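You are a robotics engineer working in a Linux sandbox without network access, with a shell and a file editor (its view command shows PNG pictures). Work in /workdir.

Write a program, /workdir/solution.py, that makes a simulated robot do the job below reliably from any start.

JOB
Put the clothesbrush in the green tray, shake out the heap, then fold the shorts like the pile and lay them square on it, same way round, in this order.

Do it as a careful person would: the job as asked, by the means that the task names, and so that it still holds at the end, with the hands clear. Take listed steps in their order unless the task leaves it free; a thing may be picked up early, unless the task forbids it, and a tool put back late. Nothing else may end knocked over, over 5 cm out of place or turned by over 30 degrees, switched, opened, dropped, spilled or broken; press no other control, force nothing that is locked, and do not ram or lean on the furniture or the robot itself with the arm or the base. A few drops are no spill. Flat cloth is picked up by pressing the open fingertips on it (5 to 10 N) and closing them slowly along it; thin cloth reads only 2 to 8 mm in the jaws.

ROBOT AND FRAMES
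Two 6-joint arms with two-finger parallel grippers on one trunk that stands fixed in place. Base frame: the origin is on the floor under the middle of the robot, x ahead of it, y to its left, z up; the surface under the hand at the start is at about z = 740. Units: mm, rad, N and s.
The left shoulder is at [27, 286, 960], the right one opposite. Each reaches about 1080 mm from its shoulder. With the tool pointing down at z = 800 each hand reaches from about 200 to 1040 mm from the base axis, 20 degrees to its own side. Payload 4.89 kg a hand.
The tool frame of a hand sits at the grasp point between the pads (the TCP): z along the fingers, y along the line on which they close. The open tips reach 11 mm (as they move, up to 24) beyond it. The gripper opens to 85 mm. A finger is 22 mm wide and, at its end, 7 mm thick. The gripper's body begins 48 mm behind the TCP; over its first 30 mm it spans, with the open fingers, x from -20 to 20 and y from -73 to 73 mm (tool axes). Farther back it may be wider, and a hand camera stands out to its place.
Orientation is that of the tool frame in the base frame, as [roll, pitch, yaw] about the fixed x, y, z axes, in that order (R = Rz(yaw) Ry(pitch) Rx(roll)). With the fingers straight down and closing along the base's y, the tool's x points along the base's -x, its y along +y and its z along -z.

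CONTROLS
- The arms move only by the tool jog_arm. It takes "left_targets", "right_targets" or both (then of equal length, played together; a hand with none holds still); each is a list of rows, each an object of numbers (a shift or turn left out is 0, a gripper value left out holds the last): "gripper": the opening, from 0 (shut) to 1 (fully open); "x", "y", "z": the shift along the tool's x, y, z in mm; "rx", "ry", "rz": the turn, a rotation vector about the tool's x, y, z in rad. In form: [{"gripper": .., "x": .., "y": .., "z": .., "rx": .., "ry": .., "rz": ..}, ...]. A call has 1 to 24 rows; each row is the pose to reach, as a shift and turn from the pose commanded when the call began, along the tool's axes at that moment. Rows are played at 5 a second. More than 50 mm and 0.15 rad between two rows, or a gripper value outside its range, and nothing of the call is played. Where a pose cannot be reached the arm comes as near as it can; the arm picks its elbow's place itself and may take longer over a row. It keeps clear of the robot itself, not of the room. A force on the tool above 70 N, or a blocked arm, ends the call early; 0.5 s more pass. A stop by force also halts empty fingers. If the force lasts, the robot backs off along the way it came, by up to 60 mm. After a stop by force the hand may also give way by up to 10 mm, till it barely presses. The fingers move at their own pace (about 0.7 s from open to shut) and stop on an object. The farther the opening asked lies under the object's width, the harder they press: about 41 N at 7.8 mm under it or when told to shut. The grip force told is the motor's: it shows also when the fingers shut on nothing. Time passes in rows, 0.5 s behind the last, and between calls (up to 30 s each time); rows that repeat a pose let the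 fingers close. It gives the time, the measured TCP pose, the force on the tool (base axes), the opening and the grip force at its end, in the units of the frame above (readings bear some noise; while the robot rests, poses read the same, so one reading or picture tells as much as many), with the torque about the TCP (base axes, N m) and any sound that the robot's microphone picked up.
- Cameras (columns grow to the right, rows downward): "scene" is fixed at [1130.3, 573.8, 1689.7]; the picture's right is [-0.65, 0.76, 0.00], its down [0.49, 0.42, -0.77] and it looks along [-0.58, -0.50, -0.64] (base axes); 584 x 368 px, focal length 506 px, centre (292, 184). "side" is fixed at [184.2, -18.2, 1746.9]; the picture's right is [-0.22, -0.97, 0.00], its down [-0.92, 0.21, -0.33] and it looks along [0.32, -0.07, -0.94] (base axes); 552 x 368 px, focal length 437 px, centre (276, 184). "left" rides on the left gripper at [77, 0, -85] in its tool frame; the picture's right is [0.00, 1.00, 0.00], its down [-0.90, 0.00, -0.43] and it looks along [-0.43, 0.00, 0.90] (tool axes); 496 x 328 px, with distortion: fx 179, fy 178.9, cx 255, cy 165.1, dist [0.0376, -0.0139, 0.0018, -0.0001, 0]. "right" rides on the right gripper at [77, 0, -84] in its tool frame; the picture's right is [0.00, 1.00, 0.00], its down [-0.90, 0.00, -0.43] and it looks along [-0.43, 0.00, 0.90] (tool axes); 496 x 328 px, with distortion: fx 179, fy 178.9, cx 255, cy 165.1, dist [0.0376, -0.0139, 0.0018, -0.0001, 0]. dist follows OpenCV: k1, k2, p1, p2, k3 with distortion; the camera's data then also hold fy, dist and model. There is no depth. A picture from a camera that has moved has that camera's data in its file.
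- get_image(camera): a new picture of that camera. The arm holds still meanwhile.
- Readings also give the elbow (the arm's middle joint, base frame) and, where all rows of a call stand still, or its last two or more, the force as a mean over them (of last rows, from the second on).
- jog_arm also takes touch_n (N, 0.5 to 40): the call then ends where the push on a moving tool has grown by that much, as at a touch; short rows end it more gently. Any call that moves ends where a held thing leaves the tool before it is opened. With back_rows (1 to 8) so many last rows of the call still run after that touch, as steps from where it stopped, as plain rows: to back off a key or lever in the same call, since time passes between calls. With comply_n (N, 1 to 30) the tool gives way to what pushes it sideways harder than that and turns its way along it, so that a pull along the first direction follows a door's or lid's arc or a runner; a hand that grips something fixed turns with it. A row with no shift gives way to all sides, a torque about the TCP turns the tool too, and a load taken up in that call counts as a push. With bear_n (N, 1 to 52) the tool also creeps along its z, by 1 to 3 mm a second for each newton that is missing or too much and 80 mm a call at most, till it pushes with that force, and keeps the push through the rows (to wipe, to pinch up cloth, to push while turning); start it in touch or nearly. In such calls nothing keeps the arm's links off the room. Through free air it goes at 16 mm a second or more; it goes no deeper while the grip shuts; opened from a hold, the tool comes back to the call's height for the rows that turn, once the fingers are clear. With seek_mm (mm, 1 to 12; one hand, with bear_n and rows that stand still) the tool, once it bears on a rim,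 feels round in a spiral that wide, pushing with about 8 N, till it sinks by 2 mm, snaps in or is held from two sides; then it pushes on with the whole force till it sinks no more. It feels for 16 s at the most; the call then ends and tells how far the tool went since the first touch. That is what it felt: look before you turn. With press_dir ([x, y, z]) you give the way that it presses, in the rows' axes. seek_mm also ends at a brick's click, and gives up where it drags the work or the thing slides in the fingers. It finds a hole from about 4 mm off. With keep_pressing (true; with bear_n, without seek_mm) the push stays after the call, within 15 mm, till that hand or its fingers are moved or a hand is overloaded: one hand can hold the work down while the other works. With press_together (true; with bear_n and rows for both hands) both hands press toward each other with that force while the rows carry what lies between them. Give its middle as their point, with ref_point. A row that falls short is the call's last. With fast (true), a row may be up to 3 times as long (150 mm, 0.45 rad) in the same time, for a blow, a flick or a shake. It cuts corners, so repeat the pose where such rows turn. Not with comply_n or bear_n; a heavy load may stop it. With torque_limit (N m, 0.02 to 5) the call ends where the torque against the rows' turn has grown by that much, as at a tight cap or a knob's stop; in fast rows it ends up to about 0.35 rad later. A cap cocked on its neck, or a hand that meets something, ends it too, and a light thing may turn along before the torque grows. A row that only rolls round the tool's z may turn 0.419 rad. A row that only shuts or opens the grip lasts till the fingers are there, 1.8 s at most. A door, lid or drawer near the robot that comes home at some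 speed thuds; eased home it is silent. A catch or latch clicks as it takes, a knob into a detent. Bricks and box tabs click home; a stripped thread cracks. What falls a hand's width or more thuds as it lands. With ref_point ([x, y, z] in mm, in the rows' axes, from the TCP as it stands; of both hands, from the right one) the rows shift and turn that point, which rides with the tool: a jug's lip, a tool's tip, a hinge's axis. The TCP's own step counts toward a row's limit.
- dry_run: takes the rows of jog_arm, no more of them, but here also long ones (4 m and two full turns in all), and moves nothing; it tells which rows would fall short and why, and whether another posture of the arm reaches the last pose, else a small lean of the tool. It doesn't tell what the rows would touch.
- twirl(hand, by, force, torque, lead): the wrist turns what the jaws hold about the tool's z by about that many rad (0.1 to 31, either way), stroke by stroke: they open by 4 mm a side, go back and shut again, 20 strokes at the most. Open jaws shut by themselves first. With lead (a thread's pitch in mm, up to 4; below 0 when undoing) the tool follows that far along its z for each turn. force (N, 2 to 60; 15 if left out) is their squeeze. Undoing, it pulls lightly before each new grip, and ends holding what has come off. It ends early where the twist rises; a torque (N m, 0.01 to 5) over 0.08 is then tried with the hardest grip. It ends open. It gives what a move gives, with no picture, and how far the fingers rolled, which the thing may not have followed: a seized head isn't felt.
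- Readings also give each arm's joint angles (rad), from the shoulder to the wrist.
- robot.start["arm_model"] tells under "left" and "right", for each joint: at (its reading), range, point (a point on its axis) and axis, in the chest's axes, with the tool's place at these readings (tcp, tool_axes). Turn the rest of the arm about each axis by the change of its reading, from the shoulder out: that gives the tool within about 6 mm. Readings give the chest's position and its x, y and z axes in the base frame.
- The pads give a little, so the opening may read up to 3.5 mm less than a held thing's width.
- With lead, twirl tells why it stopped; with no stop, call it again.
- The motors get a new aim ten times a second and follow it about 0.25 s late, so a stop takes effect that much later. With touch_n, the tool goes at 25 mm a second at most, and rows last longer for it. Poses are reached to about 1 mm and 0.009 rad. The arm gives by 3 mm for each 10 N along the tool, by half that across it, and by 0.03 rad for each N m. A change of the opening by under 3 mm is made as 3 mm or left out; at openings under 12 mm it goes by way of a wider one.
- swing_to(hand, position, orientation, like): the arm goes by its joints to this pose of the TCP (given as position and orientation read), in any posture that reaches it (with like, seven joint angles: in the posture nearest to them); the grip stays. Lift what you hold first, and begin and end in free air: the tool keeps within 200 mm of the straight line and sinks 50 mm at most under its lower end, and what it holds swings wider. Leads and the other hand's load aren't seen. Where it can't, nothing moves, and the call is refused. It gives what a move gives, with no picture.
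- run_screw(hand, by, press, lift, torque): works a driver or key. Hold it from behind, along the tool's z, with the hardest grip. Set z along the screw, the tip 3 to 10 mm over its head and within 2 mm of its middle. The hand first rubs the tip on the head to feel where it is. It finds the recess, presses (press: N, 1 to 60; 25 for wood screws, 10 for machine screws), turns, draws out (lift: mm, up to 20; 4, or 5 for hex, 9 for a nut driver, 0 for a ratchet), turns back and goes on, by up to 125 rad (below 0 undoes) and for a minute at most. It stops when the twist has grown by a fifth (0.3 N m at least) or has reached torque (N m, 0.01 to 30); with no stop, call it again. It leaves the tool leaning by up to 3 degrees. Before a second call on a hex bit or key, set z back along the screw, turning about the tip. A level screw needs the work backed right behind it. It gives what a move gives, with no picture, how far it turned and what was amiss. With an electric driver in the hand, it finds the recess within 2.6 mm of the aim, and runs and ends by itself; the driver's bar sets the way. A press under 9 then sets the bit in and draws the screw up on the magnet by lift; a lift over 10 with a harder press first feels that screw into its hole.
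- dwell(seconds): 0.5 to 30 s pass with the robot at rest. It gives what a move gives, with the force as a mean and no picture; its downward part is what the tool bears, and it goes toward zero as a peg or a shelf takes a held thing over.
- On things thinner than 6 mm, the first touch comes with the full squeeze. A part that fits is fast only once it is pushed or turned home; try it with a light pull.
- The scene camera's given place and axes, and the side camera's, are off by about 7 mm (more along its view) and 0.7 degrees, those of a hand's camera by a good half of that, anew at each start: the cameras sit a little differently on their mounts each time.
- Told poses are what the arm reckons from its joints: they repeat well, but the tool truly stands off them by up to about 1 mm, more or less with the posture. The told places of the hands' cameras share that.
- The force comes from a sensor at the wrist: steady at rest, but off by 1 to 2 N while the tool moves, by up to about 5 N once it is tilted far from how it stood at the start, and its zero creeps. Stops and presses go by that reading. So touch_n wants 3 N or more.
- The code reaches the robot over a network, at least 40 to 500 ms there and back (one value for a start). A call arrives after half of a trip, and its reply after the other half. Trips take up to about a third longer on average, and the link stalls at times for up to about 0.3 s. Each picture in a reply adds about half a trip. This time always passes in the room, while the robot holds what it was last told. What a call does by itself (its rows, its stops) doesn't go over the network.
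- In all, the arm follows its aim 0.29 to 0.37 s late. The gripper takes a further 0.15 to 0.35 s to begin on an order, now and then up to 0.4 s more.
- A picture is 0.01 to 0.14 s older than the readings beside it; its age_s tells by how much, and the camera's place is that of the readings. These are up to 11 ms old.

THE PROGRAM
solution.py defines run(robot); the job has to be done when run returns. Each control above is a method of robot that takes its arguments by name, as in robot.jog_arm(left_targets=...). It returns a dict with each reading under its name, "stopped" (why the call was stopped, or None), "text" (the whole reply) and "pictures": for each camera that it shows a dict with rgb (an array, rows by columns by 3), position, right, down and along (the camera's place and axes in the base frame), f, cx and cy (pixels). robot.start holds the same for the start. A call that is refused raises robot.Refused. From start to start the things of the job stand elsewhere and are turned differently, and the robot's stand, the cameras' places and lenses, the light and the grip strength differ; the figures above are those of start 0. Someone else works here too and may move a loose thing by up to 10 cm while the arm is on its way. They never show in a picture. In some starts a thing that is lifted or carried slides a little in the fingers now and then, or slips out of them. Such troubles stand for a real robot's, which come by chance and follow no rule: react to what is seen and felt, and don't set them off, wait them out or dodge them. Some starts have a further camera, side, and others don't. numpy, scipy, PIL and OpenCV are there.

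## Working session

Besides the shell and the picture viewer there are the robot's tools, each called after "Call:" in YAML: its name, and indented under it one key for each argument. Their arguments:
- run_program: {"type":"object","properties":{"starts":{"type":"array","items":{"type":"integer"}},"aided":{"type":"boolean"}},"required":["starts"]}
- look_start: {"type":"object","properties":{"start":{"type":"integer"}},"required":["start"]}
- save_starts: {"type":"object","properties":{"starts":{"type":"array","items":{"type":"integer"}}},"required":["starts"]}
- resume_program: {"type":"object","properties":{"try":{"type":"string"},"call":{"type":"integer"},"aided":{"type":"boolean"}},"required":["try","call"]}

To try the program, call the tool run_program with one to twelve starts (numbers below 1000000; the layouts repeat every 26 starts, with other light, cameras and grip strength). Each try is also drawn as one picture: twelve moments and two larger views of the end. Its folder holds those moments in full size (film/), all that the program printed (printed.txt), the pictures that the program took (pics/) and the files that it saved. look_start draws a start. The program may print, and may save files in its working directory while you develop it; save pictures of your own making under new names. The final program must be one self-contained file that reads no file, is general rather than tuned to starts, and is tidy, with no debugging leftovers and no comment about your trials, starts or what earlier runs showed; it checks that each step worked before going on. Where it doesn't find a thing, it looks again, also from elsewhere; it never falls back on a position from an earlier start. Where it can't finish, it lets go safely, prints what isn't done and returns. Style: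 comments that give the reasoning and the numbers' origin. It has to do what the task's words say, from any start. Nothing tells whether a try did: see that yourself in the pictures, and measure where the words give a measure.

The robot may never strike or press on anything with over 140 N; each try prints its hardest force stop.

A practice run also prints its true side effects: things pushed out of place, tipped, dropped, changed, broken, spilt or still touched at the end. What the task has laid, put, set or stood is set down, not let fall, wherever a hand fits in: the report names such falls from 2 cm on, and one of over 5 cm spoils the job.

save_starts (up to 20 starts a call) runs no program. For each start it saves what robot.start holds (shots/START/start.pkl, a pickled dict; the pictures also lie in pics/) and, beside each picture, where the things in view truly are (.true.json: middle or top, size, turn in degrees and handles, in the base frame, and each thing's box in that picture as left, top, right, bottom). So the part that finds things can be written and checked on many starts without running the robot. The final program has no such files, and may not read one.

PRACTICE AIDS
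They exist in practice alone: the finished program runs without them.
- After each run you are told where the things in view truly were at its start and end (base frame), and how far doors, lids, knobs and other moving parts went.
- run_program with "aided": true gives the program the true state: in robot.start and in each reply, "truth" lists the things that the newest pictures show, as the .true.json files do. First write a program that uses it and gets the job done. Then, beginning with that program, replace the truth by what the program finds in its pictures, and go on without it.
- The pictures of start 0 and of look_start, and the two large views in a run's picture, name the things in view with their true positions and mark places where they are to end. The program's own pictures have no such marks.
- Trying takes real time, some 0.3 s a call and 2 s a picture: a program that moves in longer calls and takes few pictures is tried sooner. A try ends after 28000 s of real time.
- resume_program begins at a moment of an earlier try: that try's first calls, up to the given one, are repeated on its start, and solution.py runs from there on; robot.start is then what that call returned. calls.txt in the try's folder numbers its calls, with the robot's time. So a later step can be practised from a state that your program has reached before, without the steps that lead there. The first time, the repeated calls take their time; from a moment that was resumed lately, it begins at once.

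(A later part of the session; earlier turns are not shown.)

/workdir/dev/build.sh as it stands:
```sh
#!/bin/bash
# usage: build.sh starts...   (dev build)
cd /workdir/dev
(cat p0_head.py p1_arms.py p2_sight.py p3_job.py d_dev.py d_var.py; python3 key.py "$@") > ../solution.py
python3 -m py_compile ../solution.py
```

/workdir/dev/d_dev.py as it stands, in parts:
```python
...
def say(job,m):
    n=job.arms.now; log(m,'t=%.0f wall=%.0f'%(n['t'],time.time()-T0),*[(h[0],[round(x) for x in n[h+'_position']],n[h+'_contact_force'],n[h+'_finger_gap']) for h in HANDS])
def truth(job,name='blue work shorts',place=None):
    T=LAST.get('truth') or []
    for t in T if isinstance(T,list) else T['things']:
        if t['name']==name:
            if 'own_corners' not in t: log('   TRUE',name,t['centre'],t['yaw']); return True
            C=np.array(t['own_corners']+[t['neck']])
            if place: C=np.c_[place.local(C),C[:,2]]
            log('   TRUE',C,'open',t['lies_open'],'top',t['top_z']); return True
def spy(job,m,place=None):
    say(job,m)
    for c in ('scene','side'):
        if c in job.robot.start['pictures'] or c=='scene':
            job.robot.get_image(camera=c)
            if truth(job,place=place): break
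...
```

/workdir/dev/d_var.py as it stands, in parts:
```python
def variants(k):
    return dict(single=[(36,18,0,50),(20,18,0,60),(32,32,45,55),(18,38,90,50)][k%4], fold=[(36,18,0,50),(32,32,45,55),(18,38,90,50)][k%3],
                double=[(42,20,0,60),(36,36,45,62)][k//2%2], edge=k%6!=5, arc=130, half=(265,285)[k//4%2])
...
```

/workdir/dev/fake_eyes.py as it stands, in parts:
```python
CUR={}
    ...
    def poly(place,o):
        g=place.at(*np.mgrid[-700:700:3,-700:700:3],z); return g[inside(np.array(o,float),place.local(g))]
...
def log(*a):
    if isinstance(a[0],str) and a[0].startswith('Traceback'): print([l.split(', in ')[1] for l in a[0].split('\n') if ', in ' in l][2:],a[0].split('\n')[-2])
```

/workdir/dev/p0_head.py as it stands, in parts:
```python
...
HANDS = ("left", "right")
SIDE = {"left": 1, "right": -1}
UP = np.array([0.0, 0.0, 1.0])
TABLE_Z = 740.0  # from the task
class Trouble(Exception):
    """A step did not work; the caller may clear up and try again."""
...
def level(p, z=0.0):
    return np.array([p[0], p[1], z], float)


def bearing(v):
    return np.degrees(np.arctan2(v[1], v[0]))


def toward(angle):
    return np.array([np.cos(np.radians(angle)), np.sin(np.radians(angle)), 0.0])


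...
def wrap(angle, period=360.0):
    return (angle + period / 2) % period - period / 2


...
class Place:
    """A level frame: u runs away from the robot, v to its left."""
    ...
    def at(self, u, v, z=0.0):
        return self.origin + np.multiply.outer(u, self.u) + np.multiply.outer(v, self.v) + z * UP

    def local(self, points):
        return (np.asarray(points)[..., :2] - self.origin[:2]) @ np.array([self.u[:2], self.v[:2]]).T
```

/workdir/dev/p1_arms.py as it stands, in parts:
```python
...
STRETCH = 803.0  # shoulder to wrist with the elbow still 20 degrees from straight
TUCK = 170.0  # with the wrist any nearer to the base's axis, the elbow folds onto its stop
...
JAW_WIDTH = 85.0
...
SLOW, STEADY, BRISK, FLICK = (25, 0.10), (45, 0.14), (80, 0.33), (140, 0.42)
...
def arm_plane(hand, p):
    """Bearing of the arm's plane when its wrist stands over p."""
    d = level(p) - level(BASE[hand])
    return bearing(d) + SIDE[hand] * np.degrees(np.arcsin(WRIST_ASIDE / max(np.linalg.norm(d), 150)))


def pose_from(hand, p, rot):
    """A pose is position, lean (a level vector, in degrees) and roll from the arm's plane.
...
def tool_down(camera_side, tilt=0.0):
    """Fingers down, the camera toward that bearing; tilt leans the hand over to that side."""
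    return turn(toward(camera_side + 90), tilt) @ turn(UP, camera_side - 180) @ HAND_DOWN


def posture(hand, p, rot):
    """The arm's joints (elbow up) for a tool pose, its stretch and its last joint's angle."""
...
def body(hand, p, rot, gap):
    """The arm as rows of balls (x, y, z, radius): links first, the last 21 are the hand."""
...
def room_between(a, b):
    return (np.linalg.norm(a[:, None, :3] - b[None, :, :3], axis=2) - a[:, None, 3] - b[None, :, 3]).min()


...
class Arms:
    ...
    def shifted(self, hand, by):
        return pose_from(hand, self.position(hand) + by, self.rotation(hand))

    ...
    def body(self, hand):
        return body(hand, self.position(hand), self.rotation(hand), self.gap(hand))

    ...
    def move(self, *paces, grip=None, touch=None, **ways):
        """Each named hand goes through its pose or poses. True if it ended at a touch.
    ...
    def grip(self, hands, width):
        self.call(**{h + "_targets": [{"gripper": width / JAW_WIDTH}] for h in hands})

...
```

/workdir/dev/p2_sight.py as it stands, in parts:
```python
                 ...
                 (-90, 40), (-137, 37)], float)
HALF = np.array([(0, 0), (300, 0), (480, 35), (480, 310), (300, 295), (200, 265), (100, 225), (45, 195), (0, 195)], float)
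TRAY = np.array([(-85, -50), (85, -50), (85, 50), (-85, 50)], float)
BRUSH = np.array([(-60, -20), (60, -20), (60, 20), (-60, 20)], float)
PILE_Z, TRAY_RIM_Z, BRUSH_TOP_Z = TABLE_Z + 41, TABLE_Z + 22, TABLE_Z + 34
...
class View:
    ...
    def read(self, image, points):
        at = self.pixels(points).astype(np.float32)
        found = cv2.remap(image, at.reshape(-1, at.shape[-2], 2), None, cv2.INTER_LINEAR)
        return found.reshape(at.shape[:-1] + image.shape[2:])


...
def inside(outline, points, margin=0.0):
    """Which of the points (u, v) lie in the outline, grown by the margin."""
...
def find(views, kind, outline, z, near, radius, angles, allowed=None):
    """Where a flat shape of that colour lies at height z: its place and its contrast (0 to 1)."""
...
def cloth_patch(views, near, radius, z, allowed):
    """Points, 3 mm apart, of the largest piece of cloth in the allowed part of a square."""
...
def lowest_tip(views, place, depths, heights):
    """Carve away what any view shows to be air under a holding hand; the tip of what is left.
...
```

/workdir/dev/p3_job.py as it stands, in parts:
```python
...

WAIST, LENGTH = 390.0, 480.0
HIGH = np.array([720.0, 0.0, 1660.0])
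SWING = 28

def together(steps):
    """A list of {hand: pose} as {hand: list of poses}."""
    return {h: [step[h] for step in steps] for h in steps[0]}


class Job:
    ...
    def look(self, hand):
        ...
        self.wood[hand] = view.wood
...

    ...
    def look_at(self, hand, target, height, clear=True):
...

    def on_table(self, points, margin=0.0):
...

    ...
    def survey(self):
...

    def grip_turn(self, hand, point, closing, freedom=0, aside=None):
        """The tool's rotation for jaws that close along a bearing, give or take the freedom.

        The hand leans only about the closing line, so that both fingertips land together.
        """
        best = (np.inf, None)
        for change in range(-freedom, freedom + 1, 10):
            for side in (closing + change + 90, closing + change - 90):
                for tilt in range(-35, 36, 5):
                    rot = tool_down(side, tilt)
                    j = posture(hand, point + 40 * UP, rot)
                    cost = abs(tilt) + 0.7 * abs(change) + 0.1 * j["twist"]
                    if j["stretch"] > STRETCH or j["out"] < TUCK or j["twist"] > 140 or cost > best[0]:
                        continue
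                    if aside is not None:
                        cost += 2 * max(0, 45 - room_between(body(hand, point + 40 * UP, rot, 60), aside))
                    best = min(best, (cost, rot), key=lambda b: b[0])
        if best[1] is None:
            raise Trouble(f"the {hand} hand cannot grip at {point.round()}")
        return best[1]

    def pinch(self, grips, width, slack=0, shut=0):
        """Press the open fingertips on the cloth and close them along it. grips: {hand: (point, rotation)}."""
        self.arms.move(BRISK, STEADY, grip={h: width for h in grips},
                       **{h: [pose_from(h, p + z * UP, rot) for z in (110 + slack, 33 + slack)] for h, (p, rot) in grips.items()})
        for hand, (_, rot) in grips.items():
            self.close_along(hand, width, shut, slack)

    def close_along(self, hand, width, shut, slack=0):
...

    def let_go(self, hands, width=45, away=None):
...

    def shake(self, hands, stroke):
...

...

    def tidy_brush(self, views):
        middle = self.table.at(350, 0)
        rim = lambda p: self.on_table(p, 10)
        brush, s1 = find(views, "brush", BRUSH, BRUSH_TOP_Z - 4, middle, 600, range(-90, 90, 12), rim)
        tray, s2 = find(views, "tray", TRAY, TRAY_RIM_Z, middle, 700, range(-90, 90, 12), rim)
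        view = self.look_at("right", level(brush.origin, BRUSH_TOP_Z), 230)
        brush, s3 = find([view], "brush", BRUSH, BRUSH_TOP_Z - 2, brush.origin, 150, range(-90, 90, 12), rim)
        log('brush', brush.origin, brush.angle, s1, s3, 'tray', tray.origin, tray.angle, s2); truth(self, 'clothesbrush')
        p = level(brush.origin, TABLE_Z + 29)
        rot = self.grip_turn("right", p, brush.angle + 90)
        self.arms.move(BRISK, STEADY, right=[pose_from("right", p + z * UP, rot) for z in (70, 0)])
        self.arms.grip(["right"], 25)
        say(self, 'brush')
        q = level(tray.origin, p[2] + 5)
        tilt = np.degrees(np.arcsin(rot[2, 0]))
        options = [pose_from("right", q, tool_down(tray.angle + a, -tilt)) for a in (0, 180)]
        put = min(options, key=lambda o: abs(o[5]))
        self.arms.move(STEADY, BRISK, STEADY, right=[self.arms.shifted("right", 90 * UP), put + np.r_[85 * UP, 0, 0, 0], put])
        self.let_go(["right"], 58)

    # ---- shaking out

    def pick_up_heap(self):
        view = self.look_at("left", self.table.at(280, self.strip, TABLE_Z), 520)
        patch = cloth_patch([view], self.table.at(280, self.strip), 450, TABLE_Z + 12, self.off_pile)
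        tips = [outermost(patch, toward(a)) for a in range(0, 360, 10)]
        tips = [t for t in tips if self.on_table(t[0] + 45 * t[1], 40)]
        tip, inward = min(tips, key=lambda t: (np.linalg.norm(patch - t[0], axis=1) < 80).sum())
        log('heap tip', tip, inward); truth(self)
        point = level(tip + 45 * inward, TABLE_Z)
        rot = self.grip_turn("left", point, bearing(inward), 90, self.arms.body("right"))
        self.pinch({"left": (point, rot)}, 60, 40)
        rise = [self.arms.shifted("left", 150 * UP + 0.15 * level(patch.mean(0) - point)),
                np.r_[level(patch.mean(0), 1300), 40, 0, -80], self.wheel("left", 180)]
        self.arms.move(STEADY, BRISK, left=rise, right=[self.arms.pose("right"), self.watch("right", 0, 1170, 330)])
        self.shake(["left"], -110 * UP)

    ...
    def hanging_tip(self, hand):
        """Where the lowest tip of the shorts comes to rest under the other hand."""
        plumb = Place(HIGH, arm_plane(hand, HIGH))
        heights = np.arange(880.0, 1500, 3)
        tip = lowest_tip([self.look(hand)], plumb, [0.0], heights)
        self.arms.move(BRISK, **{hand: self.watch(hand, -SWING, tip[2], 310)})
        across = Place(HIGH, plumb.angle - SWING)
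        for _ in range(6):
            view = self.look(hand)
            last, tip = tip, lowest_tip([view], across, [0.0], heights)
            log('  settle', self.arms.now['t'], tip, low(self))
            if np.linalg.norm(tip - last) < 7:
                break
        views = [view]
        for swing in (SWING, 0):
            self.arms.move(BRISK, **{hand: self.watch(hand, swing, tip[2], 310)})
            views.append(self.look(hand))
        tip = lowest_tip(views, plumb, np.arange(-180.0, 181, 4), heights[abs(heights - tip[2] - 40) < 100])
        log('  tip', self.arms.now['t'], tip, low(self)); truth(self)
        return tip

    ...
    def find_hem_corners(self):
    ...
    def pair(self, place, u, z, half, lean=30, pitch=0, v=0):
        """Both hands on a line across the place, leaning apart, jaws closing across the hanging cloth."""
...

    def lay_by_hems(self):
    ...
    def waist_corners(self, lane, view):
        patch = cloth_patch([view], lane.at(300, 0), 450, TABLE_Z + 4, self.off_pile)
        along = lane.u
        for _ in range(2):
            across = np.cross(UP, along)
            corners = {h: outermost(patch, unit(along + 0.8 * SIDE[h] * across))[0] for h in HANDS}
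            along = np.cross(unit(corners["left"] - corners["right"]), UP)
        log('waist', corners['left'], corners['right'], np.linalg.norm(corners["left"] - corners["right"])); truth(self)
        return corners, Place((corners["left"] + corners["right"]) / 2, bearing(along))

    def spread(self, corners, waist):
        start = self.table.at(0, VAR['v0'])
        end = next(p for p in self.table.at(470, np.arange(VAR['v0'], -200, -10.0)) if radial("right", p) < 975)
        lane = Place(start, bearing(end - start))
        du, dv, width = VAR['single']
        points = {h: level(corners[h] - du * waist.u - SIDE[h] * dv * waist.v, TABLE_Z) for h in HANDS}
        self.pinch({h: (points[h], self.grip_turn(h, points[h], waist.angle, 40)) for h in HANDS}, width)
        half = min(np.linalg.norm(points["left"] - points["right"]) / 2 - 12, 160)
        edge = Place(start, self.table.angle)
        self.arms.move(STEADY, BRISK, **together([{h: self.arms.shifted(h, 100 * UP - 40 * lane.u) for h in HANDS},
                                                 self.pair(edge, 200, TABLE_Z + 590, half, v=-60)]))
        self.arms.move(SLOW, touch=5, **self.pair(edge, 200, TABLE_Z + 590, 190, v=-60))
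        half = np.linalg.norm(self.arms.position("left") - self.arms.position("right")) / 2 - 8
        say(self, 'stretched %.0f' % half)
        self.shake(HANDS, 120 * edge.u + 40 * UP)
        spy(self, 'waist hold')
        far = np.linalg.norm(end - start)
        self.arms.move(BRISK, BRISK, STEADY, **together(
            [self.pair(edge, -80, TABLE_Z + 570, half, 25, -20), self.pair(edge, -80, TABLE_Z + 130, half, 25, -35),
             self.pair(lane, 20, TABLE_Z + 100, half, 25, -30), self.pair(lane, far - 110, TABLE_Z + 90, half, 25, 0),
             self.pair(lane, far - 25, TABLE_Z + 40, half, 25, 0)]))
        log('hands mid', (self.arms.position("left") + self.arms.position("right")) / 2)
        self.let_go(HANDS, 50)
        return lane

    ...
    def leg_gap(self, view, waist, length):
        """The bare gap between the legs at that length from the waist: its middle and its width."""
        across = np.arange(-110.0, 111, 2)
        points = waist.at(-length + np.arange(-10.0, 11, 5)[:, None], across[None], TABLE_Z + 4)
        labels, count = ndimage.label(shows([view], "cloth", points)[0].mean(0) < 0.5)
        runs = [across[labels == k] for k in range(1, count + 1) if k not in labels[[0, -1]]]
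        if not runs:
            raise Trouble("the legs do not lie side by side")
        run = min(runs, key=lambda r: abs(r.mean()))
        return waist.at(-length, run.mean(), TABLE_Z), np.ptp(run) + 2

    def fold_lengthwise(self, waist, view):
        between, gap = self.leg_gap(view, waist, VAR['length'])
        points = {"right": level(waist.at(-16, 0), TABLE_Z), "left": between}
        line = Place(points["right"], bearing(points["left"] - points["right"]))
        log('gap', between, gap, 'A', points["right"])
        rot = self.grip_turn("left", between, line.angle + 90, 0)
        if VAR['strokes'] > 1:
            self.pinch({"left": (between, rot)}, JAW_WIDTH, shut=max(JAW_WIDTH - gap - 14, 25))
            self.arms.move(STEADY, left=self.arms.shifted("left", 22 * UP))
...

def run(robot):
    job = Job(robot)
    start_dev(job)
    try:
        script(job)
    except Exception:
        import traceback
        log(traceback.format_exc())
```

```bash
cd /workdir/dev; cat d_dev.py d_var.py key.py fake.py fake_eyes.py lg.sh ov.py mv.py tools.py
```

```text
import time
LOG=open('log.txt','w'); T0=time.time(); LAST={}; VAR={}
def log(*a):
    print(*[np.round(x,2 if abs(x).max()<=1 else 0).tolist() if isinstance(x,np.ndarray) else round(float(x),2) if isinstance(x,(float,np.floating)) else x for x in a],file=LOG,flush=True)
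def say(job,m):
    n=job.arms.now; log(m,'t=%.0f wall=%.0f'%(n['t'],time.time()-T0),*[(h[0],[round(x) for x in n[h+'_position']],n[h+'_contact_force'],n[h+'_finger_gap']) for h in HANDS])
def truth(job,name='blue work shorts',place=None):
    T=LAST.get('truth') or []
    for t in T if isinstance(T,list) else T['things']:
        if t['name']==name:
            if 'own_corners' not in t: log('   TRUE',name,t['centre'],t['yaw']); return True
            C=np.array(t['own_corners']+[t['neck']])
            if place: C=np.c_[place.local(C),C[:,2]]
            log('   TRUE',C,'open',t['lies_open'],'top',t['top_z']); return True
def spy(job,m,place=None):
    say(job,m)
    for c in ('scene','side'):
        if c in job.robot.start['pictures'] or c=='scene':
            job.robot.get_image(camera=c)
            if truth(job,place=place): break
class Tap:
    def __init__(s,r): s.r=r; s.start=r.start; s.Refused=r.Refused
    def get_image(s,**k):
        r=s.r.get_image(**k); LAST['truth']=r.get('truth'); return r
    def jog_arm(s,**k):
        r=s.r.jog_arm(**k)
        for l in r['text'].split('\n'):
            if 'out of reach' in l: log('!!',l[:220])
        if r['stopped']: log('stopped:',r['stopped'][:110])
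        return r
    def __getattr__(s,n): return getattr(s.r,n)
def start_dev(job):
    job.robot=job.arms.robot=Tap(job.robot); k=variant(job.robot)
    VAR.update(variants(k)); log('variant',k,VAR)
def low(job):
    T=LAST.get('truth') or []
    for t in T if isinstance(T,list) else T['things']:
        if 'own_corners' in t:
            C=np.array(t['own_corners']); i=C[:,2].argmin(); return 'true %d %s'%(i,C[i].tolist())
def variants(k):
    return dict(single=[(36,18,0,50),(20,18,0,60),(32,32,45,55),(18,38,90,50)][k%4], fold=[(36,18,0,50),(32,32,45,55),(18,38,90,50)][k%3],
                double=[(42,20,0,60),(36,36,45,62)][k//2%2], edge=k%6!=5, arc=130, half=(265,285)[k//4%2])
def script(job):
    job.tidy_brush(job.survey())
    job.find_hem_corners()
    job.lay_by_hems()
    lane = job.lane()
    corners, waist = job.waist_corners(lane, job.look_at("left", lane.at(280, 0, TABLE_Z), 560))
    job.spread(lane, corners, waist)
    corners, waist = job.waist_corners(lane, job.look_at("left", lane.at(280, 0, TABLE_Z), 560))
    job.fold_lengthwise(corners, waist)
    job.stack(waist, corners, job.look_at("left", waist.at(-160, 80, TABLE_Z), 520))
    job.look_at("right", job.pile.at(0, 0, PILE_Z), 420)
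    truth(job, place=job.pile); spy(job, 'end', job.pile)
import sys,pickle
print('VARIANT={'+','.join('%r:%d'%(tuple(pickle.load(open(f'/workdir/shots/{s}/start.pkl','rb'))['pictures']['left']['position'].tolist()+pickle.load(open(f'/workdir/shots/{s}/start.pkl','rb'))['pictures']['scene']['position'].tolist()),k) for k,s in enumerate(sys.argv[1:]))+'}')
print("def variant(robot): return VARIANT.get(tuple(robot.start['pictures']['left']['position'].tolist()+robot.start['pictures']['scene']['position'].tolist()),-1)")
"""Kinematic stand-in for the robot: draws flat polygons, to catch crashes and reach/clearance faults offline."""
import sys,pickle,json,glob,traceback,os
from stats import truth as true_of
os.makedirs('/tmp/fake',exist_ok=True)
src=open('../solution.py').read()
TR={n:true_of(n) for n in range(26)}
os.chdir('/tmp/fake'); exec(src)
sys.path.insert(0,'/workdir/dev'); from kin import Chain
class Fake:
    class Refused(Exception): pass
    def __init__(s,n):
        s.start=pickle.load(open(f'/workdir/shots/{n}/start.pkl','rb')); s.now=dict(s.start); s.T=TR[n]; s.minroom=1e9; s.rowsn=0; s.low=1e9
        s.ch={h:Chain(s.start,h) for h in HANDS}; s.q={h:np.array(s.start[h+'_joint angles'])[s.ch[h].idx] for h in HANDS}; s.bad=[]
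    def jog_arm(s,**k):
        n=dict(s.now); lim=(150,.45) if k.get('fast') else (50,.15); P={}
        for h in HANDS:
            if h+'_targets' not in k: continue
            p=np.array(n[h+'_position']); R=Rotation.from_euler('xyz',n[h+'_orientation']).as_matrix(); last=(np.zeros(3),Rotation.identity()); P[h]=[]
            assert 1<=len(k[h+'_targets'])<=24
            for r in k[h+'_targets']:
                d=np.array([r.get(c,0) for c in 'xyz']); w=Rotation.from_rotvec([r.get('r'+c,0) for c in 'xyz'])
                if np.linalg.norm(d-last[0])>lim[0] or (last[1].inv()*w).magnitude()>lim[1]: s.bad.append(('ROW',h,np.linalg.norm(d-last[0]).round(),round((last[1].inv()*w).magnitude(),2),(p+R@d).round()))
                last=d,w
                if 'gripper' in r: n[h+'_finger_gap']=max(85*r['gripper'],3)
                s.q[h],e=s.ch[h].ik(p+R@d,R@w.as_matrix(),s.q[h])
                if e>.01: s.bad.append(('IK',h,(p+R@d).round(),np.degrees(s.q[h]).round()))
                P[h].append(body(h,p+R@d,R@w.as_matrix(),n[h+'_finger_gap']))
            n[h+'_position']=(p+R@d-(8*UP if 'bear_n' in k else 0)).tolist(); n[h+'_orientation']=Rotation.from_matrix(R@w.as_matrix()).as_euler('xyz').tolist()
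            m=len(k[h+'_targets'])
        A=Arms(s); A.now=s.now
        for i in range(m):
            b=[P[h][i] if h in P else A.body(h) for h in HANDS]; r=room_between(*b)
            if r<s.minroom: s.minroom=r; s.where=[x[-1,:3].round() for x in b]
        n['t']+=.2*m+.8; n['stopped']=None; n['text']=''; s.now=n; return n
    def get_image(s,camera): return {'pictures':{camera:None}}
if __name__=='__main__':
  exec(open('/workdir/dev/fake_eyes.py').read())
  for n in map(int,sys.argv[1:]) if len(sys.argv)>1 else range(26):
    r=Fake(n); CUR['r']=r; CUR['n']=n; CUR['k']=0
    variant=lambda r:n
    try: run(r); e=''
    except Exception as x: e=traceback.format_exc().split('\n'); e=[l.strip()[-60:] for l in e if ', in ' in l][2:]+e[-2:]
    print(n,'t=%.0f room=%.0f'%(r.now['t'],r.minroom),r.where,r.bad[:3],e)
CUR={}
X0={0:(300,400),1:(300,500),2:(450,350),3:(300,450),4:(350,350),5:(400,400),6:(400,500),7:(450,550),8:(300,550),9:(450,500),10:(450,350),11:(350,450),12:(300,400),13:(400,400),14:(300,350),15:(400,550),16:(400,350),17:(450,500),19:(300,400),20:(450,400),21:(350,450),22:(350,400),23:(400,400),24:(300,350),25:(300,500)}
Job.look=lambda s,h:None
def find(views,kind,*a):
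    T=CUR['r'].T; t=T.get({'cloth':'folded blue shorts','tray':'green tray','brush':'clothesbrush'}[kind],{'centre':[860,-300],'yaw':130})
    return Place(t['centre'],t['yaw']-(0 if kind=='brush' else 90)),.8
def find_table(views,pile):
    if CUR['n']==18: return Place(pile.at(-180,0),42),520.
    x,y=X0[CUR['n']]; return Place([x,pile.origin[1]],0),y-pile.origin[1]
def cloth_patch(views,near,radius,z,allowed):
    import inspect; f=inspect.stack()[1]; job=f.frame.f_locals['self']; L=f.frame.f_locals
    def poly(place,o):
        g=place.at(*np.mgrid[-700:700:3,-700:700:3],z); return g[inside(np.array(o,float),place.local(g))]
    if f.function=='pick_up_heap': return poly(Place(job.table.at(300,job.strip),job.table.angle),[(-150,-100),(100,-100),(170,0),(100,100),(-150,100)])
    if f.function=='find_second_corner': return poly(Place(L['land'],bearing(L['way'])),[(30,0),(130,-70),(300,-70),(300,70),(130,70)])
    if f.function=='waist_corners': return poly(Place(L['lane'].at(465,0),L['lane'].angle),[(0,-195),(0,195),(-45,195),(-300,295),(-300,-295),(-45,-195)])
    return poly(L['waist'],[(0,0),(0,195),(-45,195),(-300,295),(-300,0)])

def lowest_tip(views,place,depths):
    if len(depths)>1: CUR['k']+=1
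    rng=np.random.default_rng(CUR['n']*10+CUR['k']); k=CUR['k']-(len(depths)>1)
    return np.r_[HIGH[:2]+rng.uniform(-70,70,2),HIGH[2]-(rng.uniform(330,700) if k==0 else 710)]
Fake.dwell=lambda s,seconds:s.now
_log=log
def log(*a):
    if isinstance(a[0],str) and a[0].startswith('Traceback'): print([l.split(', in ')[1] for l in a[0].split('\n') if ', in ' in l][2:],a[0].split('\n')[-2])
#!/bin/bash
# lg.sh RUN pattern starts...
r=$1; p=$2; shift; shift
for s in "$@"; do echo "== $s"; grep -E "$p" /workdir/runs/${r}_start$s/log.txt | sed -e 's/\.0\b//g' -e "s/[(),']//g" -e 's/  */ /g' -e 's/ wall=[0-9]*//' -E -e 's/\] \[[-0-9. ]*\] ([0-9.]+)/] \1/g' | cut -c1-170; done
import sys,os,glob
from tools import *
# ov.py RUN start[:i,j] ... ortho of hand pictures that look down on the table after the hem lay
ims=[]; S=float(os.environ.get('S',1.8)); R=float(os.environ.get('R',350))
for a in sys.argv[2:]:
    n=a.split(':')[0]; d=f'../runs/{sys.argv[1]}_start{n}/pics/'
    fs=[f for f in sorted(glob.glob(d+'*.png')) if '/000_' not in f and ('left' in f or 'right' in f)]
    ps=[(f,load(f)) for f in fs]; ps=[x for x in ps if x[1]['along'][2]<-.6]
    if ':' in a: ps=[ps[int(i)] for i in a.split(':')[1].split(',') if int(i)<len(ps)]
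    else: ps=ps[int(os.environ.get('F',4)):]
    for f,p in ps:
        a=p['along']-.3*p['down']; c=p['position']+a*(745-p['position'][2])/a[2]
        im=og(p,float(os.environ.get('Z',746)),c[0]-R,c[0]+R,c[1]-R,c[1]+R,S); cv2.putText(im,n+' '+os.path.basename(f),(5,im.shape[0]-8),0,.5,(0,0,255),1); ims.append(im)
sheet(ims,int(os.environ.get('C',4)),'../v/a.png')
import sys,os,glob
from tools import *
exec(open('p0_head.py').read()+open('p1_arms.py').read()+open('p2_sight.py').read())
# mv.py RUN start:call,call ... raw picture beside its cloth map
ims=[]
for a in sys.argv[2:]:
    n,idx=a.split(':'); d=f'../runs/{sys.argv[1]}_start{n}/pics/'
    fs=[f for f in sorted(glob.glob(d+'*.png')) if '/000_' not in f and ('left' in f or 'right' in f)]
    for i in idx.split(','):
        f=fs[int(i)]; h='left' if 'left' in f else 'right'
        w=View(load([g for g in fs if h in g][0])).wood
        p=load(f); v=View(p,None,w); im=np.uint8(255*(p['rgb'][...,::-1]/255.)**float(os.environ.get('G',.7)))
        m=cv2.cvtColor(np.uint8(v.maps['cloth']*255),cv2.COLOR_GRAY2BGR)
        if p['down'][2]>.3: im,m=im[::-1,::-1].copy(),m[::-1,::-1].copy()
        cv2.putText(im,n+' '+os.path.basename(f),(5,320),0,.5,(0,0,255),1)
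        ims+=[im]+([m] if not os.environ.get('RAW') else [])
sheet(ims,int(os.environ.get('C',4)),'../v/a.png')
import json, numpy as np, cv2, glob, os
from sheet2 import ortho
def load(f):
    f=f[:-4] if f.endswith('.png') else f
    p={k:(np.array(v) if isinstance(v,list) else v) for k,v in json.load(open(f+'.json')).items()}
    p['rgb']=cv2.imread(f+'.png')[:,:,::-1].copy(); return p
def grid(im,x1,y1,s,step=100):
    im=im.copy()
    for x in range(int(x1//step*step),int(x1-im.shape[0]*s),-step):
        r=int((x1-x)/s); cv2.line(im,(0,r),(8,r),(0,255,255),1); cv2.putText(im,str(x),(10,r+4),0,.4,(0,255,255))
        for y in range(int(y1//step*step),int(y1-im.shape[1]*s),-step):
            cv2.circle(im,(int((y1-y)/s),r),1,(0,255,255),-1)
    for y in range(int(y1//step*step),int(y1-im.shape[1]*s),-step):
        c=int((y1-y)/s); cv2.putText(im,str(y),(c-12,12),0,.4,(0,255,255))
    return im
def og(p,z,x0,x1,y0,y1,s,step=100): return grid(ortho(p,z,float(x0),x1,float(y0),y1,s),x1,y1,s,step)
def sheet(ims,cols,out,h=None):
    ims=[cv2.imread(i) if isinstance(i,str) else i for i in ims]
    if h: ims=[cv2.resize(i,(int(i.shape[1]*h/i.shape[0]),h),interpolation=cv2.INTER_AREA if h<i.shape[0] else cv2.INTER_CUBIC) for i in ims]
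    H=max(i.shape[0] for i in ims); W=max(i.shape[1] for i in ims); rows=-(-len(ims)//cols)
    o=np.zeros((rows*H,cols*W,3),np.uint8)
    for k,i in enumerate(ims): o[k//cols*H:k//cols*H+i.shape[0],k%cols*W:k%cols*W+i.shape[1]]=i
    cv2.imwrite(out,o)
```

View /workdir/start0/pics/000_scene.png

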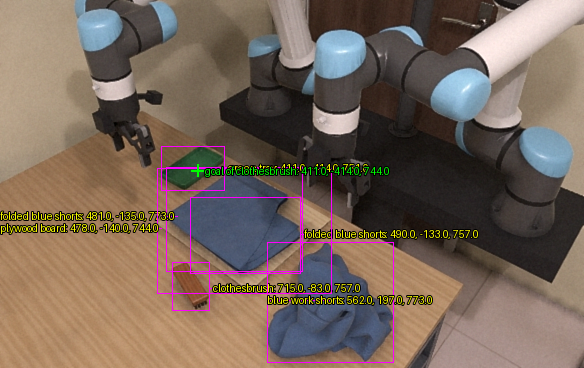

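View /workdir/start0/pics/000_side.png

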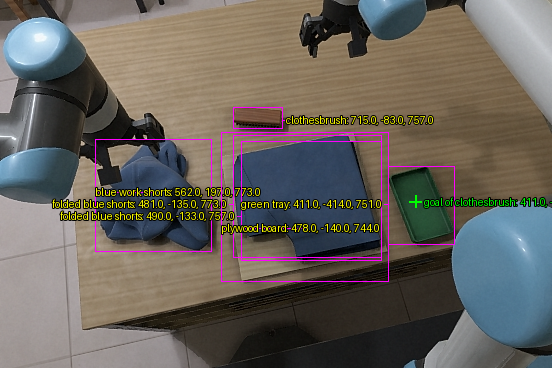

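```bash
cd /workdir/dev; python3 - <<'EOF'
s=open('p3_job.py').read()
a=s.index("    def fold_lengthwise"); b=s.index("def run(robot)")
s=s[:a]+'''    def ridge(self, waist, hem, pitch=0):
        """The right hand at the waist and the left at the hem, cameras outward, jaws across the line."""
        line = self.table.angle + wrap(bearing(hem - waist) - self.table.angle - 90) + 90
        poses = {}
        for hand, p in (("right", waist), ("left", hem)):
            lean = -10 * SIDE[hand] * toward(line) + pitch * toward(line + 90)
            roll = line - 180 * (hand == "left") - arm_plane(hand, p)
            poses[hand] = np.r_[p, lean[:2], np.clip(roll, -150, 150)]
        return poses

    def fold_lengthwise(self, waist, view):
        between, gap = self.leg_gap(view, waist, VAR['length'])
        points = {"right": level(waist.at(-16, 0), TABLE_Z), "left": between}
        line = bearing(points["left"] - points["right"])
        log('gap', between, gap, 'A', points["right"])
        rot = self.grip_turn("left", between, [line])
        if gap > 48:
            self.pinch({"left": (between, rot)}, JAW_WIDTH, shut=max(JAW_WIDTH - gap + 25, 25))
            self.arms.move(STEADY, left=self.arms.shifted("left", 22 * UP))
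            self.arms.grip(["left"], 65)
            self.arms.move(STEADY, left=pose_from("left", between + 30 * UP, rot))
            self.close_along("left", 65, 0)
        else:
            self.pinch({"left": (between, rot)}, min(gap + 40, JAW_WIDTH))
        self.pinch({"right": (points["right"], self.grip_turn("right", points["right"], line + 180 + np.r_[0, -10, -20]))}, VAR['bite'])
        span = np.linalg.norm(points["left"] - points["right"]) - 4

        def about(middle, angle):
            way = toward(self.table.angle + angle) * span / 2
            return self.ridge(level(middle, TABLE_Z + 400) - way, level(middle, TABLE_Z + 400) + way)

        def laying(v, z, skew, rise, pitch):
            near = self.table.at(45, v, TABLE_Z + z)
            return self.ridge(near, near + np.sqrt(span**2 - skew**2 - rise**2) * self.table.u + skew * self.table.v + rise * UP, pitch)

        here, front = (points["left"] + points["right"]) / 2, self.table.at(250, 200)
        first = wrap(line - self.table.angle - 90) + 90
        self.arms.move(STEADY, BRISK, **together([{h: self.arms.shifted(h, 130 * UP) for h in HANDS}] + [
            about(here + (front - here) * k, first + (90 - first) * k) for k in np.linspace(0, 1, 5)]))
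        self.shake(HANDS, 100 * self.table.u + 30 * UP)
        spy(self, 'ridge hold')
        self.look("left"); self.look("right")
        fold = np.clip(self.left_edge - 305, 195, 215)
        start = laying(fold + 230, 330, 130, 0, 0)
        middle = (start["left"][:3] + start["right"][:3]) / 2
        self.arms.move(BRISK, **together([about(front + (middle - front) * k, 90 - 70 * k) for k in (0.25, 0.5, 0.75)] + [start]))
        self.arms.move(STEADY, **together([laying(fold + 230, 215, 130, 0, 0), laying(fold + 150, 130, 80, 0, 15),
                                          laying(fold + 70, 65, 35, 0, VAR['pitch']), laying(fold + 12, 36, 0, 0, VAR['pitch'])]))
        say(self, 'laid half')
        self.let_go(HANDS, 36)
        return Place(self.table.at(30 + CREASE, fold + 150), self.table.angle)

    def find_half(self, near):
        view = self.look_at("left", level(near.at(-40, 0), TABLE_Z), 480)
        half, score = find([view], "cloth", HALF, TABLE_Z + 6, near.origin, 90, near.angle + np.arange(-24, 25, 4), self.off_pile)
        patch = half.local(cloth_patch([view], half.origin, 400, TABLE_Z + 6, self.off_pile))
        band = patch[abs(patch[:, 0]) < 14, 1]
        waist = np.median([patch[abs(patch[:, 1] - v) < 4, 0].min() for v in range(-120, 21, 20)])
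        log('half', half.origin, half.angle, score, 'sides', band.min(), band.max(), 'waist', waist, 'hem', patch[:, 0].max()); truth(self, place=half)
        return Place(half.at(waist + CREASE, band.min()), half.angle), np.ptp(band)

    def stack(self, crease, width):
        points = {"right": crease.at(0, 18, TABLE_Z + 3), "left": crease.at(0, width - 20, TABLE_Z + 3)}
        self.pinch({h: (points[h], self.grip_turn(h, points[h], [crease.angle + 90 * SIDE[h]])) for h in HANDS}, VAR['bite2'])
        half = (width - 38) / 2 - 1
        v = -155 + 18 + half
        self.arms.move(STEADY, BRISK, **together([self.pair(crease, -20, TABLE_Z + 150, half, 20, v=18 + half),
                                                 self.pair(crease, -60, TABLE_Z + 380, half, 20, v=18 + half),
                                                 self.pair(self.pile, -100, PILE_Z + 340, half, 20, v=v)]))
        spy(self, 'crease hold', self.pile)
        pitch = -VAR['pitch2']
        path = VAR['path']
        self.arms.move(STEADY, **together([self.pair(self.pile, u, PILE_Z + z, half, 20, k * pitch, v) for u, z, k in path]))
        say(self, 'laid on pile')
        self.let_go(HANDS, 36)


'''+s[b:]
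a=s.index("    def grip_turn"); b=s.index("    def pinch(")
s=s[:a]+'''    def grip_turn(self, hand, point, sides, aside=None):
        """The tool's rotation for a grip with the camera toward one of those bearings, the earlier the better.

        The hand leans only about the closing line, so that both fingertips land together.
        """
        best = (np.inf, None)
        for side in sides:
            for tilt in range(-40, 41, 5):
                rot = tool_down(side, tilt)
                j = posture(hand, point + 40 * UP, rot)
                cost = abs(tilt) + 0.7 * abs(wrap(side - sides[0], 180)) + 0.1 * j["twist"]
                if j["stretch"] > STRETCH or j["out"] < TUCK or j["twist"] > 160 or cost > best[0]:
                    continue
                if aside is not None:
                    cost += 2 * max(0, 45 - room_between(body(hand, point + 40 * UP, rot, 60), aside))
                best = min(best, (cost, rot), key=lambda b: b[0])
        if best[1] is None:
            raise Trouble(f"the {hand} hand cannot grip at {point.round()}")
        return best[1]

'''+s[b:]
s=s.replace('''def together(steps):''','''def across(closing, freedom=0):
    """The camera's bearings for jaws that close along a bearing, give or take the freedom."""
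    return [closing + change + side for change in sorted(range(-freedom, freedom + 1, 10), key=abs) for side in (90, -90)]


def together(steps):''')
s=s.replace('self.grip_turn("left", point, bearing(inward), 90, self.arms.body("right"))','self.grip_turn("left", point, across(bearing(inward), 90), self.arms.body("right"))')
s=s.replace('self.grip_turn(h, points[h], waist.angle, 40)','self.grip_turn(h, points[h], across(waist.angle, 40))')
s=s.replace("across = Place(HIGH, plumb.angle - SWING)","slant = Place(HIGH, plumb.angle - SWING)").replace("lowest_tip([view], across,","lowest_tip([view], slant,")
s=s.replace("across = np.cross(UP, along)","aside = np.cross(UP, along)").replace("0.8 * SIDE[h] * across))","0.8 * SIDE[h] * aside))")
s=s.replace("across = np.arange(-110.0, 111, 2)","v = np.arange(-110.0, 111, 2)").replace("across[None]","v[None]").replace("[across[labels == k]","[v[labels == k]")
a=s.index("    def tidy_brush"); b=s.index("    # ---- shaking out")
s=s[:a]+'''    def find_thing(self, views, kind, near, radius):
        outline, z = {"brush": (BRUSH, BRUSH_TOP_Z - 2), "tray": (TRAY, TRAY_RIM_Z)}[kind]
        place, score = find(views, kind, outline, z, near, radius, range(-90, 90, 12), lambda p: self.on_table(p, 10))
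        log(kind, place.origin, place.angle, score); truth(self, {'brush': 'clothesbrush', 'tray': 'green tray'}[kind])
        if score < 0.25:
            raise Trouble(f"the {kind} is not in view")
        return place

    def move_brush(self, brush, tray):
        for _ in range(3):
            p = level(brush.origin, TABLE_Z + 29)
            rot = self.grip_turn("right", p, across(brush.angle + 90))
            self.arms.move(BRISK, right=pose_from("right", p + 90 * UP, rot))
            brush = self.find_thing([self.look("right")], "brush", p, 130)
            if np.linalg.norm(brush.origin - level(p)) < 12:
                break
        p = level(brush.origin, TABLE_Z + 29)
        self.arms.move(STEADY, right=[pose_from("right", p + z * UP, rot) for z in (45, 0)])
        self.arms.grip(["right"], 25)
        say(self, 'brush')
        if not 30 < self.arms.gap("right") < 48:
            raise Trouble("the brush is not in the jaws")
        tilt = np.degrees(np.arcsin(rot[2, 0]))
        put = min((pose_from("right", level(tray.origin, p[2] + 4), tool_down(tray.angle + a, -tilt)) for a in (0, 180)), key=lambda o: abs(o[5]))
        self.arms.move(STEADY, right=[self.arms.shifted("right", 62 * UP), put + np.r_[58 * UP, 0, 0, 0]])
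        view = self.look("right")
        log('hover contrast', contrast([view], 'tray', TRAY, TRAY_RIM_Z, tray, 5))
        self.arms.move(STEADY, right=put + np.r_[22 * UP, 0, 0, 0])
        log('touch', self.arms.move(SLOW, touch=5, right=put - np.r_[8 * UP, 0, 0, 0])); say(self, 'put')
        self.let_go(["right"], 58)

    def tidy_brush(self, views):
        for _ in range(4):
            brush, tray = (self.find_thing(views, kind, self.table.at(350, 0), 700) for kind in ("brush", "tray"))
            tray = self.find_thing([self.look_at("right", level(tray.origin, TRAY_RIM_Z), 300)], "tray", tray.origin, 150)
            try:
                self.move_brush(brush, tray)
                view = self.look_at("right", level(tray.origin, TRAY_RIM_Z), 300)
                brush, tray = (self.find_thing([view], kind, tray.origin, 150) for kind in ("brush", "tray"))
                if inside(TRAY, tray.local(brush.at(*BRUSH.T)), 3).all():
                    return
            except Trouble as trouble:
                log('TROUBLE', trouble)
                self.let_go(["right"], JAW_WIDTH)
            views = self.survey()

'''+s[b:]
s=s.replace("WAIST, LENGTH = 390.0, 480.0\n","WAIST, LENGTH, CREASE = 390.0, 480.0, 283.0\n")
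open('p3_job.py','w').write(s)
s=open('p2_sight.py').read()
s=s.replace("(45, 195), (0, 195)], float)","(45, 195), (0, 195)], float) - (283, 150)")
open('p2_sight.py','w').write(s)
open('d_var.py','w').write('''def variants(k):
    return dict(v0=(215,240)[k%2], single=[(20,14,60),(30,14,50)][k//2%2], length=(400,430,450)[k%3], bite=(40,52)[k//6%2], pitch=(30,45)[k//3%2],
                bite2=(44,60)[k%2], pitch2=(30,45)[k//2%2],
                path=[[(-215,330,0),(-215,190,.5),(-120,150,.7),(0,90,1),(100,40,1),(118,30,1)],[(-137,300,0),(-120,250,.3),(-60,185,.6),(30,100,1),(100,45,1),(118,30,1)]][k//4%2])
def script(job):
    job.tidy_brush(job.survey())
    job.find_hem_corners()
    lane = job.lay_by_hems()
    corners, waist = job.waist_corners(lane, job.look_at("left", lane.at(280, 0, TABLE_Z), 560))
    lane = job.spread(corners, waist)
    view = job.look_at("left", lane.at(240, 0, TABLE_Z), 520)
    corners, waist = job.waist_corners(lane, view)
    near = job.fold_lengthwise(waist, view)
    job.stack(*job.find_half(near))
    job.look_at("right", job.pile.at(0, 0, PILE_Z), 420)
    truth(job, place=job.pile); spy(job, 'end', job.pile)
''')
s=open('fake_eyes.py').read()
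a=s.index("def find(views"); b=s.index("def find_table")
s=s[:a]+'''def find(views,kind,outline,z,near,*a):
    if outline is HALF: return Place(near,a[1][6]),.8
    import inspect
    T=CUR['r'].T; t=T.get({'cloth':'folded blue shorts','tray':'green tray','brush':'clothesbrush'}[kind],{'centre':[860,-300],'yaw':130})
    if kind=='brush' and a[0]==150: t=dict(T['green tray']); t['yaw']-=90
    return Place(t['centre'],t['yaw']-(0 if kind=='brush' else 90)),.8
contrast=lambda *a:1
Job.leg_gap=lambda s,view,waist,length:(waist.at(-length,0,TABLE_Z),40+20*(CUR['n']%2))
'''+s[b:]
s=s.replace("    return poly(L['waist'],[(0,0),(0,195),(-45,195),(-300,295),(-300,0)])","    return poly(L['half'],HALF)")
s=s.replace("def lowest_tip(views,place,depths):","def lowest_tip(views,place,depths,heights):")
open('fake_eyes.py','w').write(s)
EOF
./build.sh 0 && time python3 fake.py 2>&1 | cut -c1-260
```

```text
['fold_lengthwise', 'move', 'path'] Trouble: the arms would meet near [ 694.  422. 1097.] [ 361.  251. 1097.]
0 t=149 room=76 [array([ 725.,   -7., 1663.]), array([ 528.,   63., 1355.])] [] 
['fold_lengthwise', 'move', 'path'] Trouble: the arms would meet near [ 722.  502. 1097.] [ 361.  322. 1097.]
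1 t=153 room=129 [array([ 725.,   -7., 1663.]), array([ 528.,   63., 1064.])] [] 
['fold_lengthwise', 'move', 'path'] Trouble: the arms would meet near [ 909.  388. 1063.] [ 495.  269. 1062.]
2 t=148 room=84 [array([463.,  39., 757.]), array([899.,  10., 765.])] [] 
['fold_lengthwise', 'move', 'path'] Trouble: the arms would meet near [ 694.  464. 1097.] [ 361.  293. 1097.]
3 t=154 room=91 [array([ 725.,   -7., 1663.]), array([ 528.,   63., 1336.])] [] 
['fold_lengthwise', 'move', 'path'] Trouble: the arms would meet near [ 786.  361. 1062.] [ 395.  242. 1062.]
4 t=147 room=70 [array([383.,  12., 887.]), array([797.,   1., 887.])] [] 
['fold_lengthwise', 'move', 'path'] Trouble: the arms would meet near [ 841.  454. 1097.] [ 461.  268. 1097.]
5 t=152 room=88 [array([ 725.,   -7., 1663.]), array([ 528.,   63., 1168.])] [] 
['fold_lengthwise', 'move', 'path'] Trouble: the arms would meet near [ 794.  539. 1097.] [ 461.  369. 1098.]
6 t=147 room=80 [array([ 725.,   -7., 1663.]), array([ 528.,   63., 1350.])] [] 
['fold_lengthwise', 'move', 'path'] Trouble: the arms would meet near [ 874.  574. 1097.] [ 512.  396. 1099.]
7 t=153 room=77 [array([ 725.,   -7., 1663.]), array([ 528.,   63., 1251.])] [] 
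['fold_lengthwise', 'move', 'path'] Trouble: the arms would meet near [ 724.  599. 1132.] [ 377.  347. 1132.]
8 t=150 room=75 [array([ 725.,   -7., 1663.]), array([ 528.,   63., 1357.])] [] 
['fold_lengthwise', 'move', 'path'] Trouble: the arms would meet near [ 845.  515. 1097.] [ 511.  345. 1098.]
9 t=153 room=84 [array([ 725.,   -7., 1663.]), array([ 528.,   63., 1179.])] [] 
['fold_lengthwise', 'move', 'path'] Trouble: the arms would meet near [ 887.  379. 1062.] [ 495.  260. 1062.]
10 t=147 room=79 [array([ 725.,   -7., 1663.]), array([ 528.,   63., 1264.])] [] 
['fold_lengthwise', 'move', 'path'] Trouble: the arms would meet near [ 796.  464. 1085.] [ 405.  300. 1085.]
11 t=152 room=111 [array([ 725.,   -7., 1663.]), array([ 528.,   63., 1107.])] [] 
['fold_lengthwise', 'move', 'path'] Trouble: the arms would meet near [ 694.  424. 1097.] [ 361.  253. 1097.]
12 t=150 room=82 [array([ 725.,   -7., 1663.]), array([ 528.,   63., 1278.])] [] 
['fold_lengthwise', 'move', 'path'] Trouble: the arms would meet near [ 836.  430. 1062.] [ 445.  311. 1062.]
13 t=153 room=78 [array([ 725.,   -7., 1663.]), array([ 528.,   63., 1257.])] [] 
['fold_lengthwise', 'move', 'path'] Trouble: the arms would meet near [ 757.  373. 1062.] [ 345.  254. 1062.]
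14 t=149 room=85 [array([314.,  24., 948.]), array([746.,  13., 948.])] [] 
['fold_lengthwise', 'move', 'path'] Trouble: the arms would meet near [ 795.  556. 1097.] [ 461.  387. 1098.]
15 t=154 room=122 [array([ 725.,   -7., 1663.]), array([ 528.,   63., 1080.])] [] 
['fold_lengthwise', 'move', 'path'] Trouble: the arms would meet near [ 836.  374. 1062.] [ 445.  255. 1062.]
16 t=148 room=69 [array([433.,  25., 800.]), array([847.,  14., 800.])] [] 
['fold_lengthwise', 'move', 'path'] Trouble: the arms would meet near [ 898.  506. 1086.] [ 506.  343. 1086.]
17 t=152 room=131 [array([ 493.,  147., 1091.]), array([ 729.,   -1., 1328.])] [] 
['lay_by_hems', 'move', 'path', 'within_reach'] Trouble: the right hand cannot reach [ 962.   88. 1260.]
18 t=73 room=88 [array([ 725.,   -7., 1663.]), array([ 528.,   63., 1166.])] [] 
['fold_lengthwise', 'move', 'path'] Trouble: the arms would meet near [ 736.  420. 1062.] [ 345.  301. 1062.]
19 t=154 room=117 [array([333.,  96., 884.]), array([747.,  85., 887.])] [] 
['fold_lengthwise', 'move', 'path'] Trouble: the arms would meet near [ 898.  447. 1086.] [ 505.  283. 1085.]
20 t=148 room=73 [array([ 725.,   -7., 1663.]), array([ 528.,   63., 1359.])] [] 
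['fold_lengthwise', 'move', 'path'] Trouble: the arms would meet near [ 744.  459. 1097.] [ 411.  288. 1097.]
21 t=153 room=77 [array([ 725.,   -7., 1663.]), array([ 528.,   63., 1217.])] [] 
['fold_lengthwise', 'move', 'path'] Trouble: the arms would meet near [ 772.  441. 1097.] [ 411.  262. 1097.]
22 t=146 room=109 [array([383., 101., 800.]), array([797.,  90., 800.])] [] 
['fold_lengthwise', 'move', 'path'] Trouble: the arms would meet near [ 846.  447. 1085.] [ 455.  284. 1085.]
23 t=154 room=131 [array([ 493.,  147., 1091.]), array([ 729.,   -1., 1328.])] [] 
['fold_lengthwise', 'move', 'path'] Trouble: the arms would meet near [ 704.  372. 1062.] [ 344.  253. 1062.]
24 t=149 room=83 [array([ 725.,   -7., 1663.]), array([ 528.,   63., 1282.])] [] 
['fold_lengthwise', 'move', 'path'] Trouble: the arms would meet near [ 708.  534. 1132.] [ 377.  294. 1132.]
25 t=155 room=86 [array([ 725.,   -7., 1663.]), array([ 528.,   63., 1342.])] [] 
real	0m53.719s
user	0m53.255s
sys	0m0.455s
```

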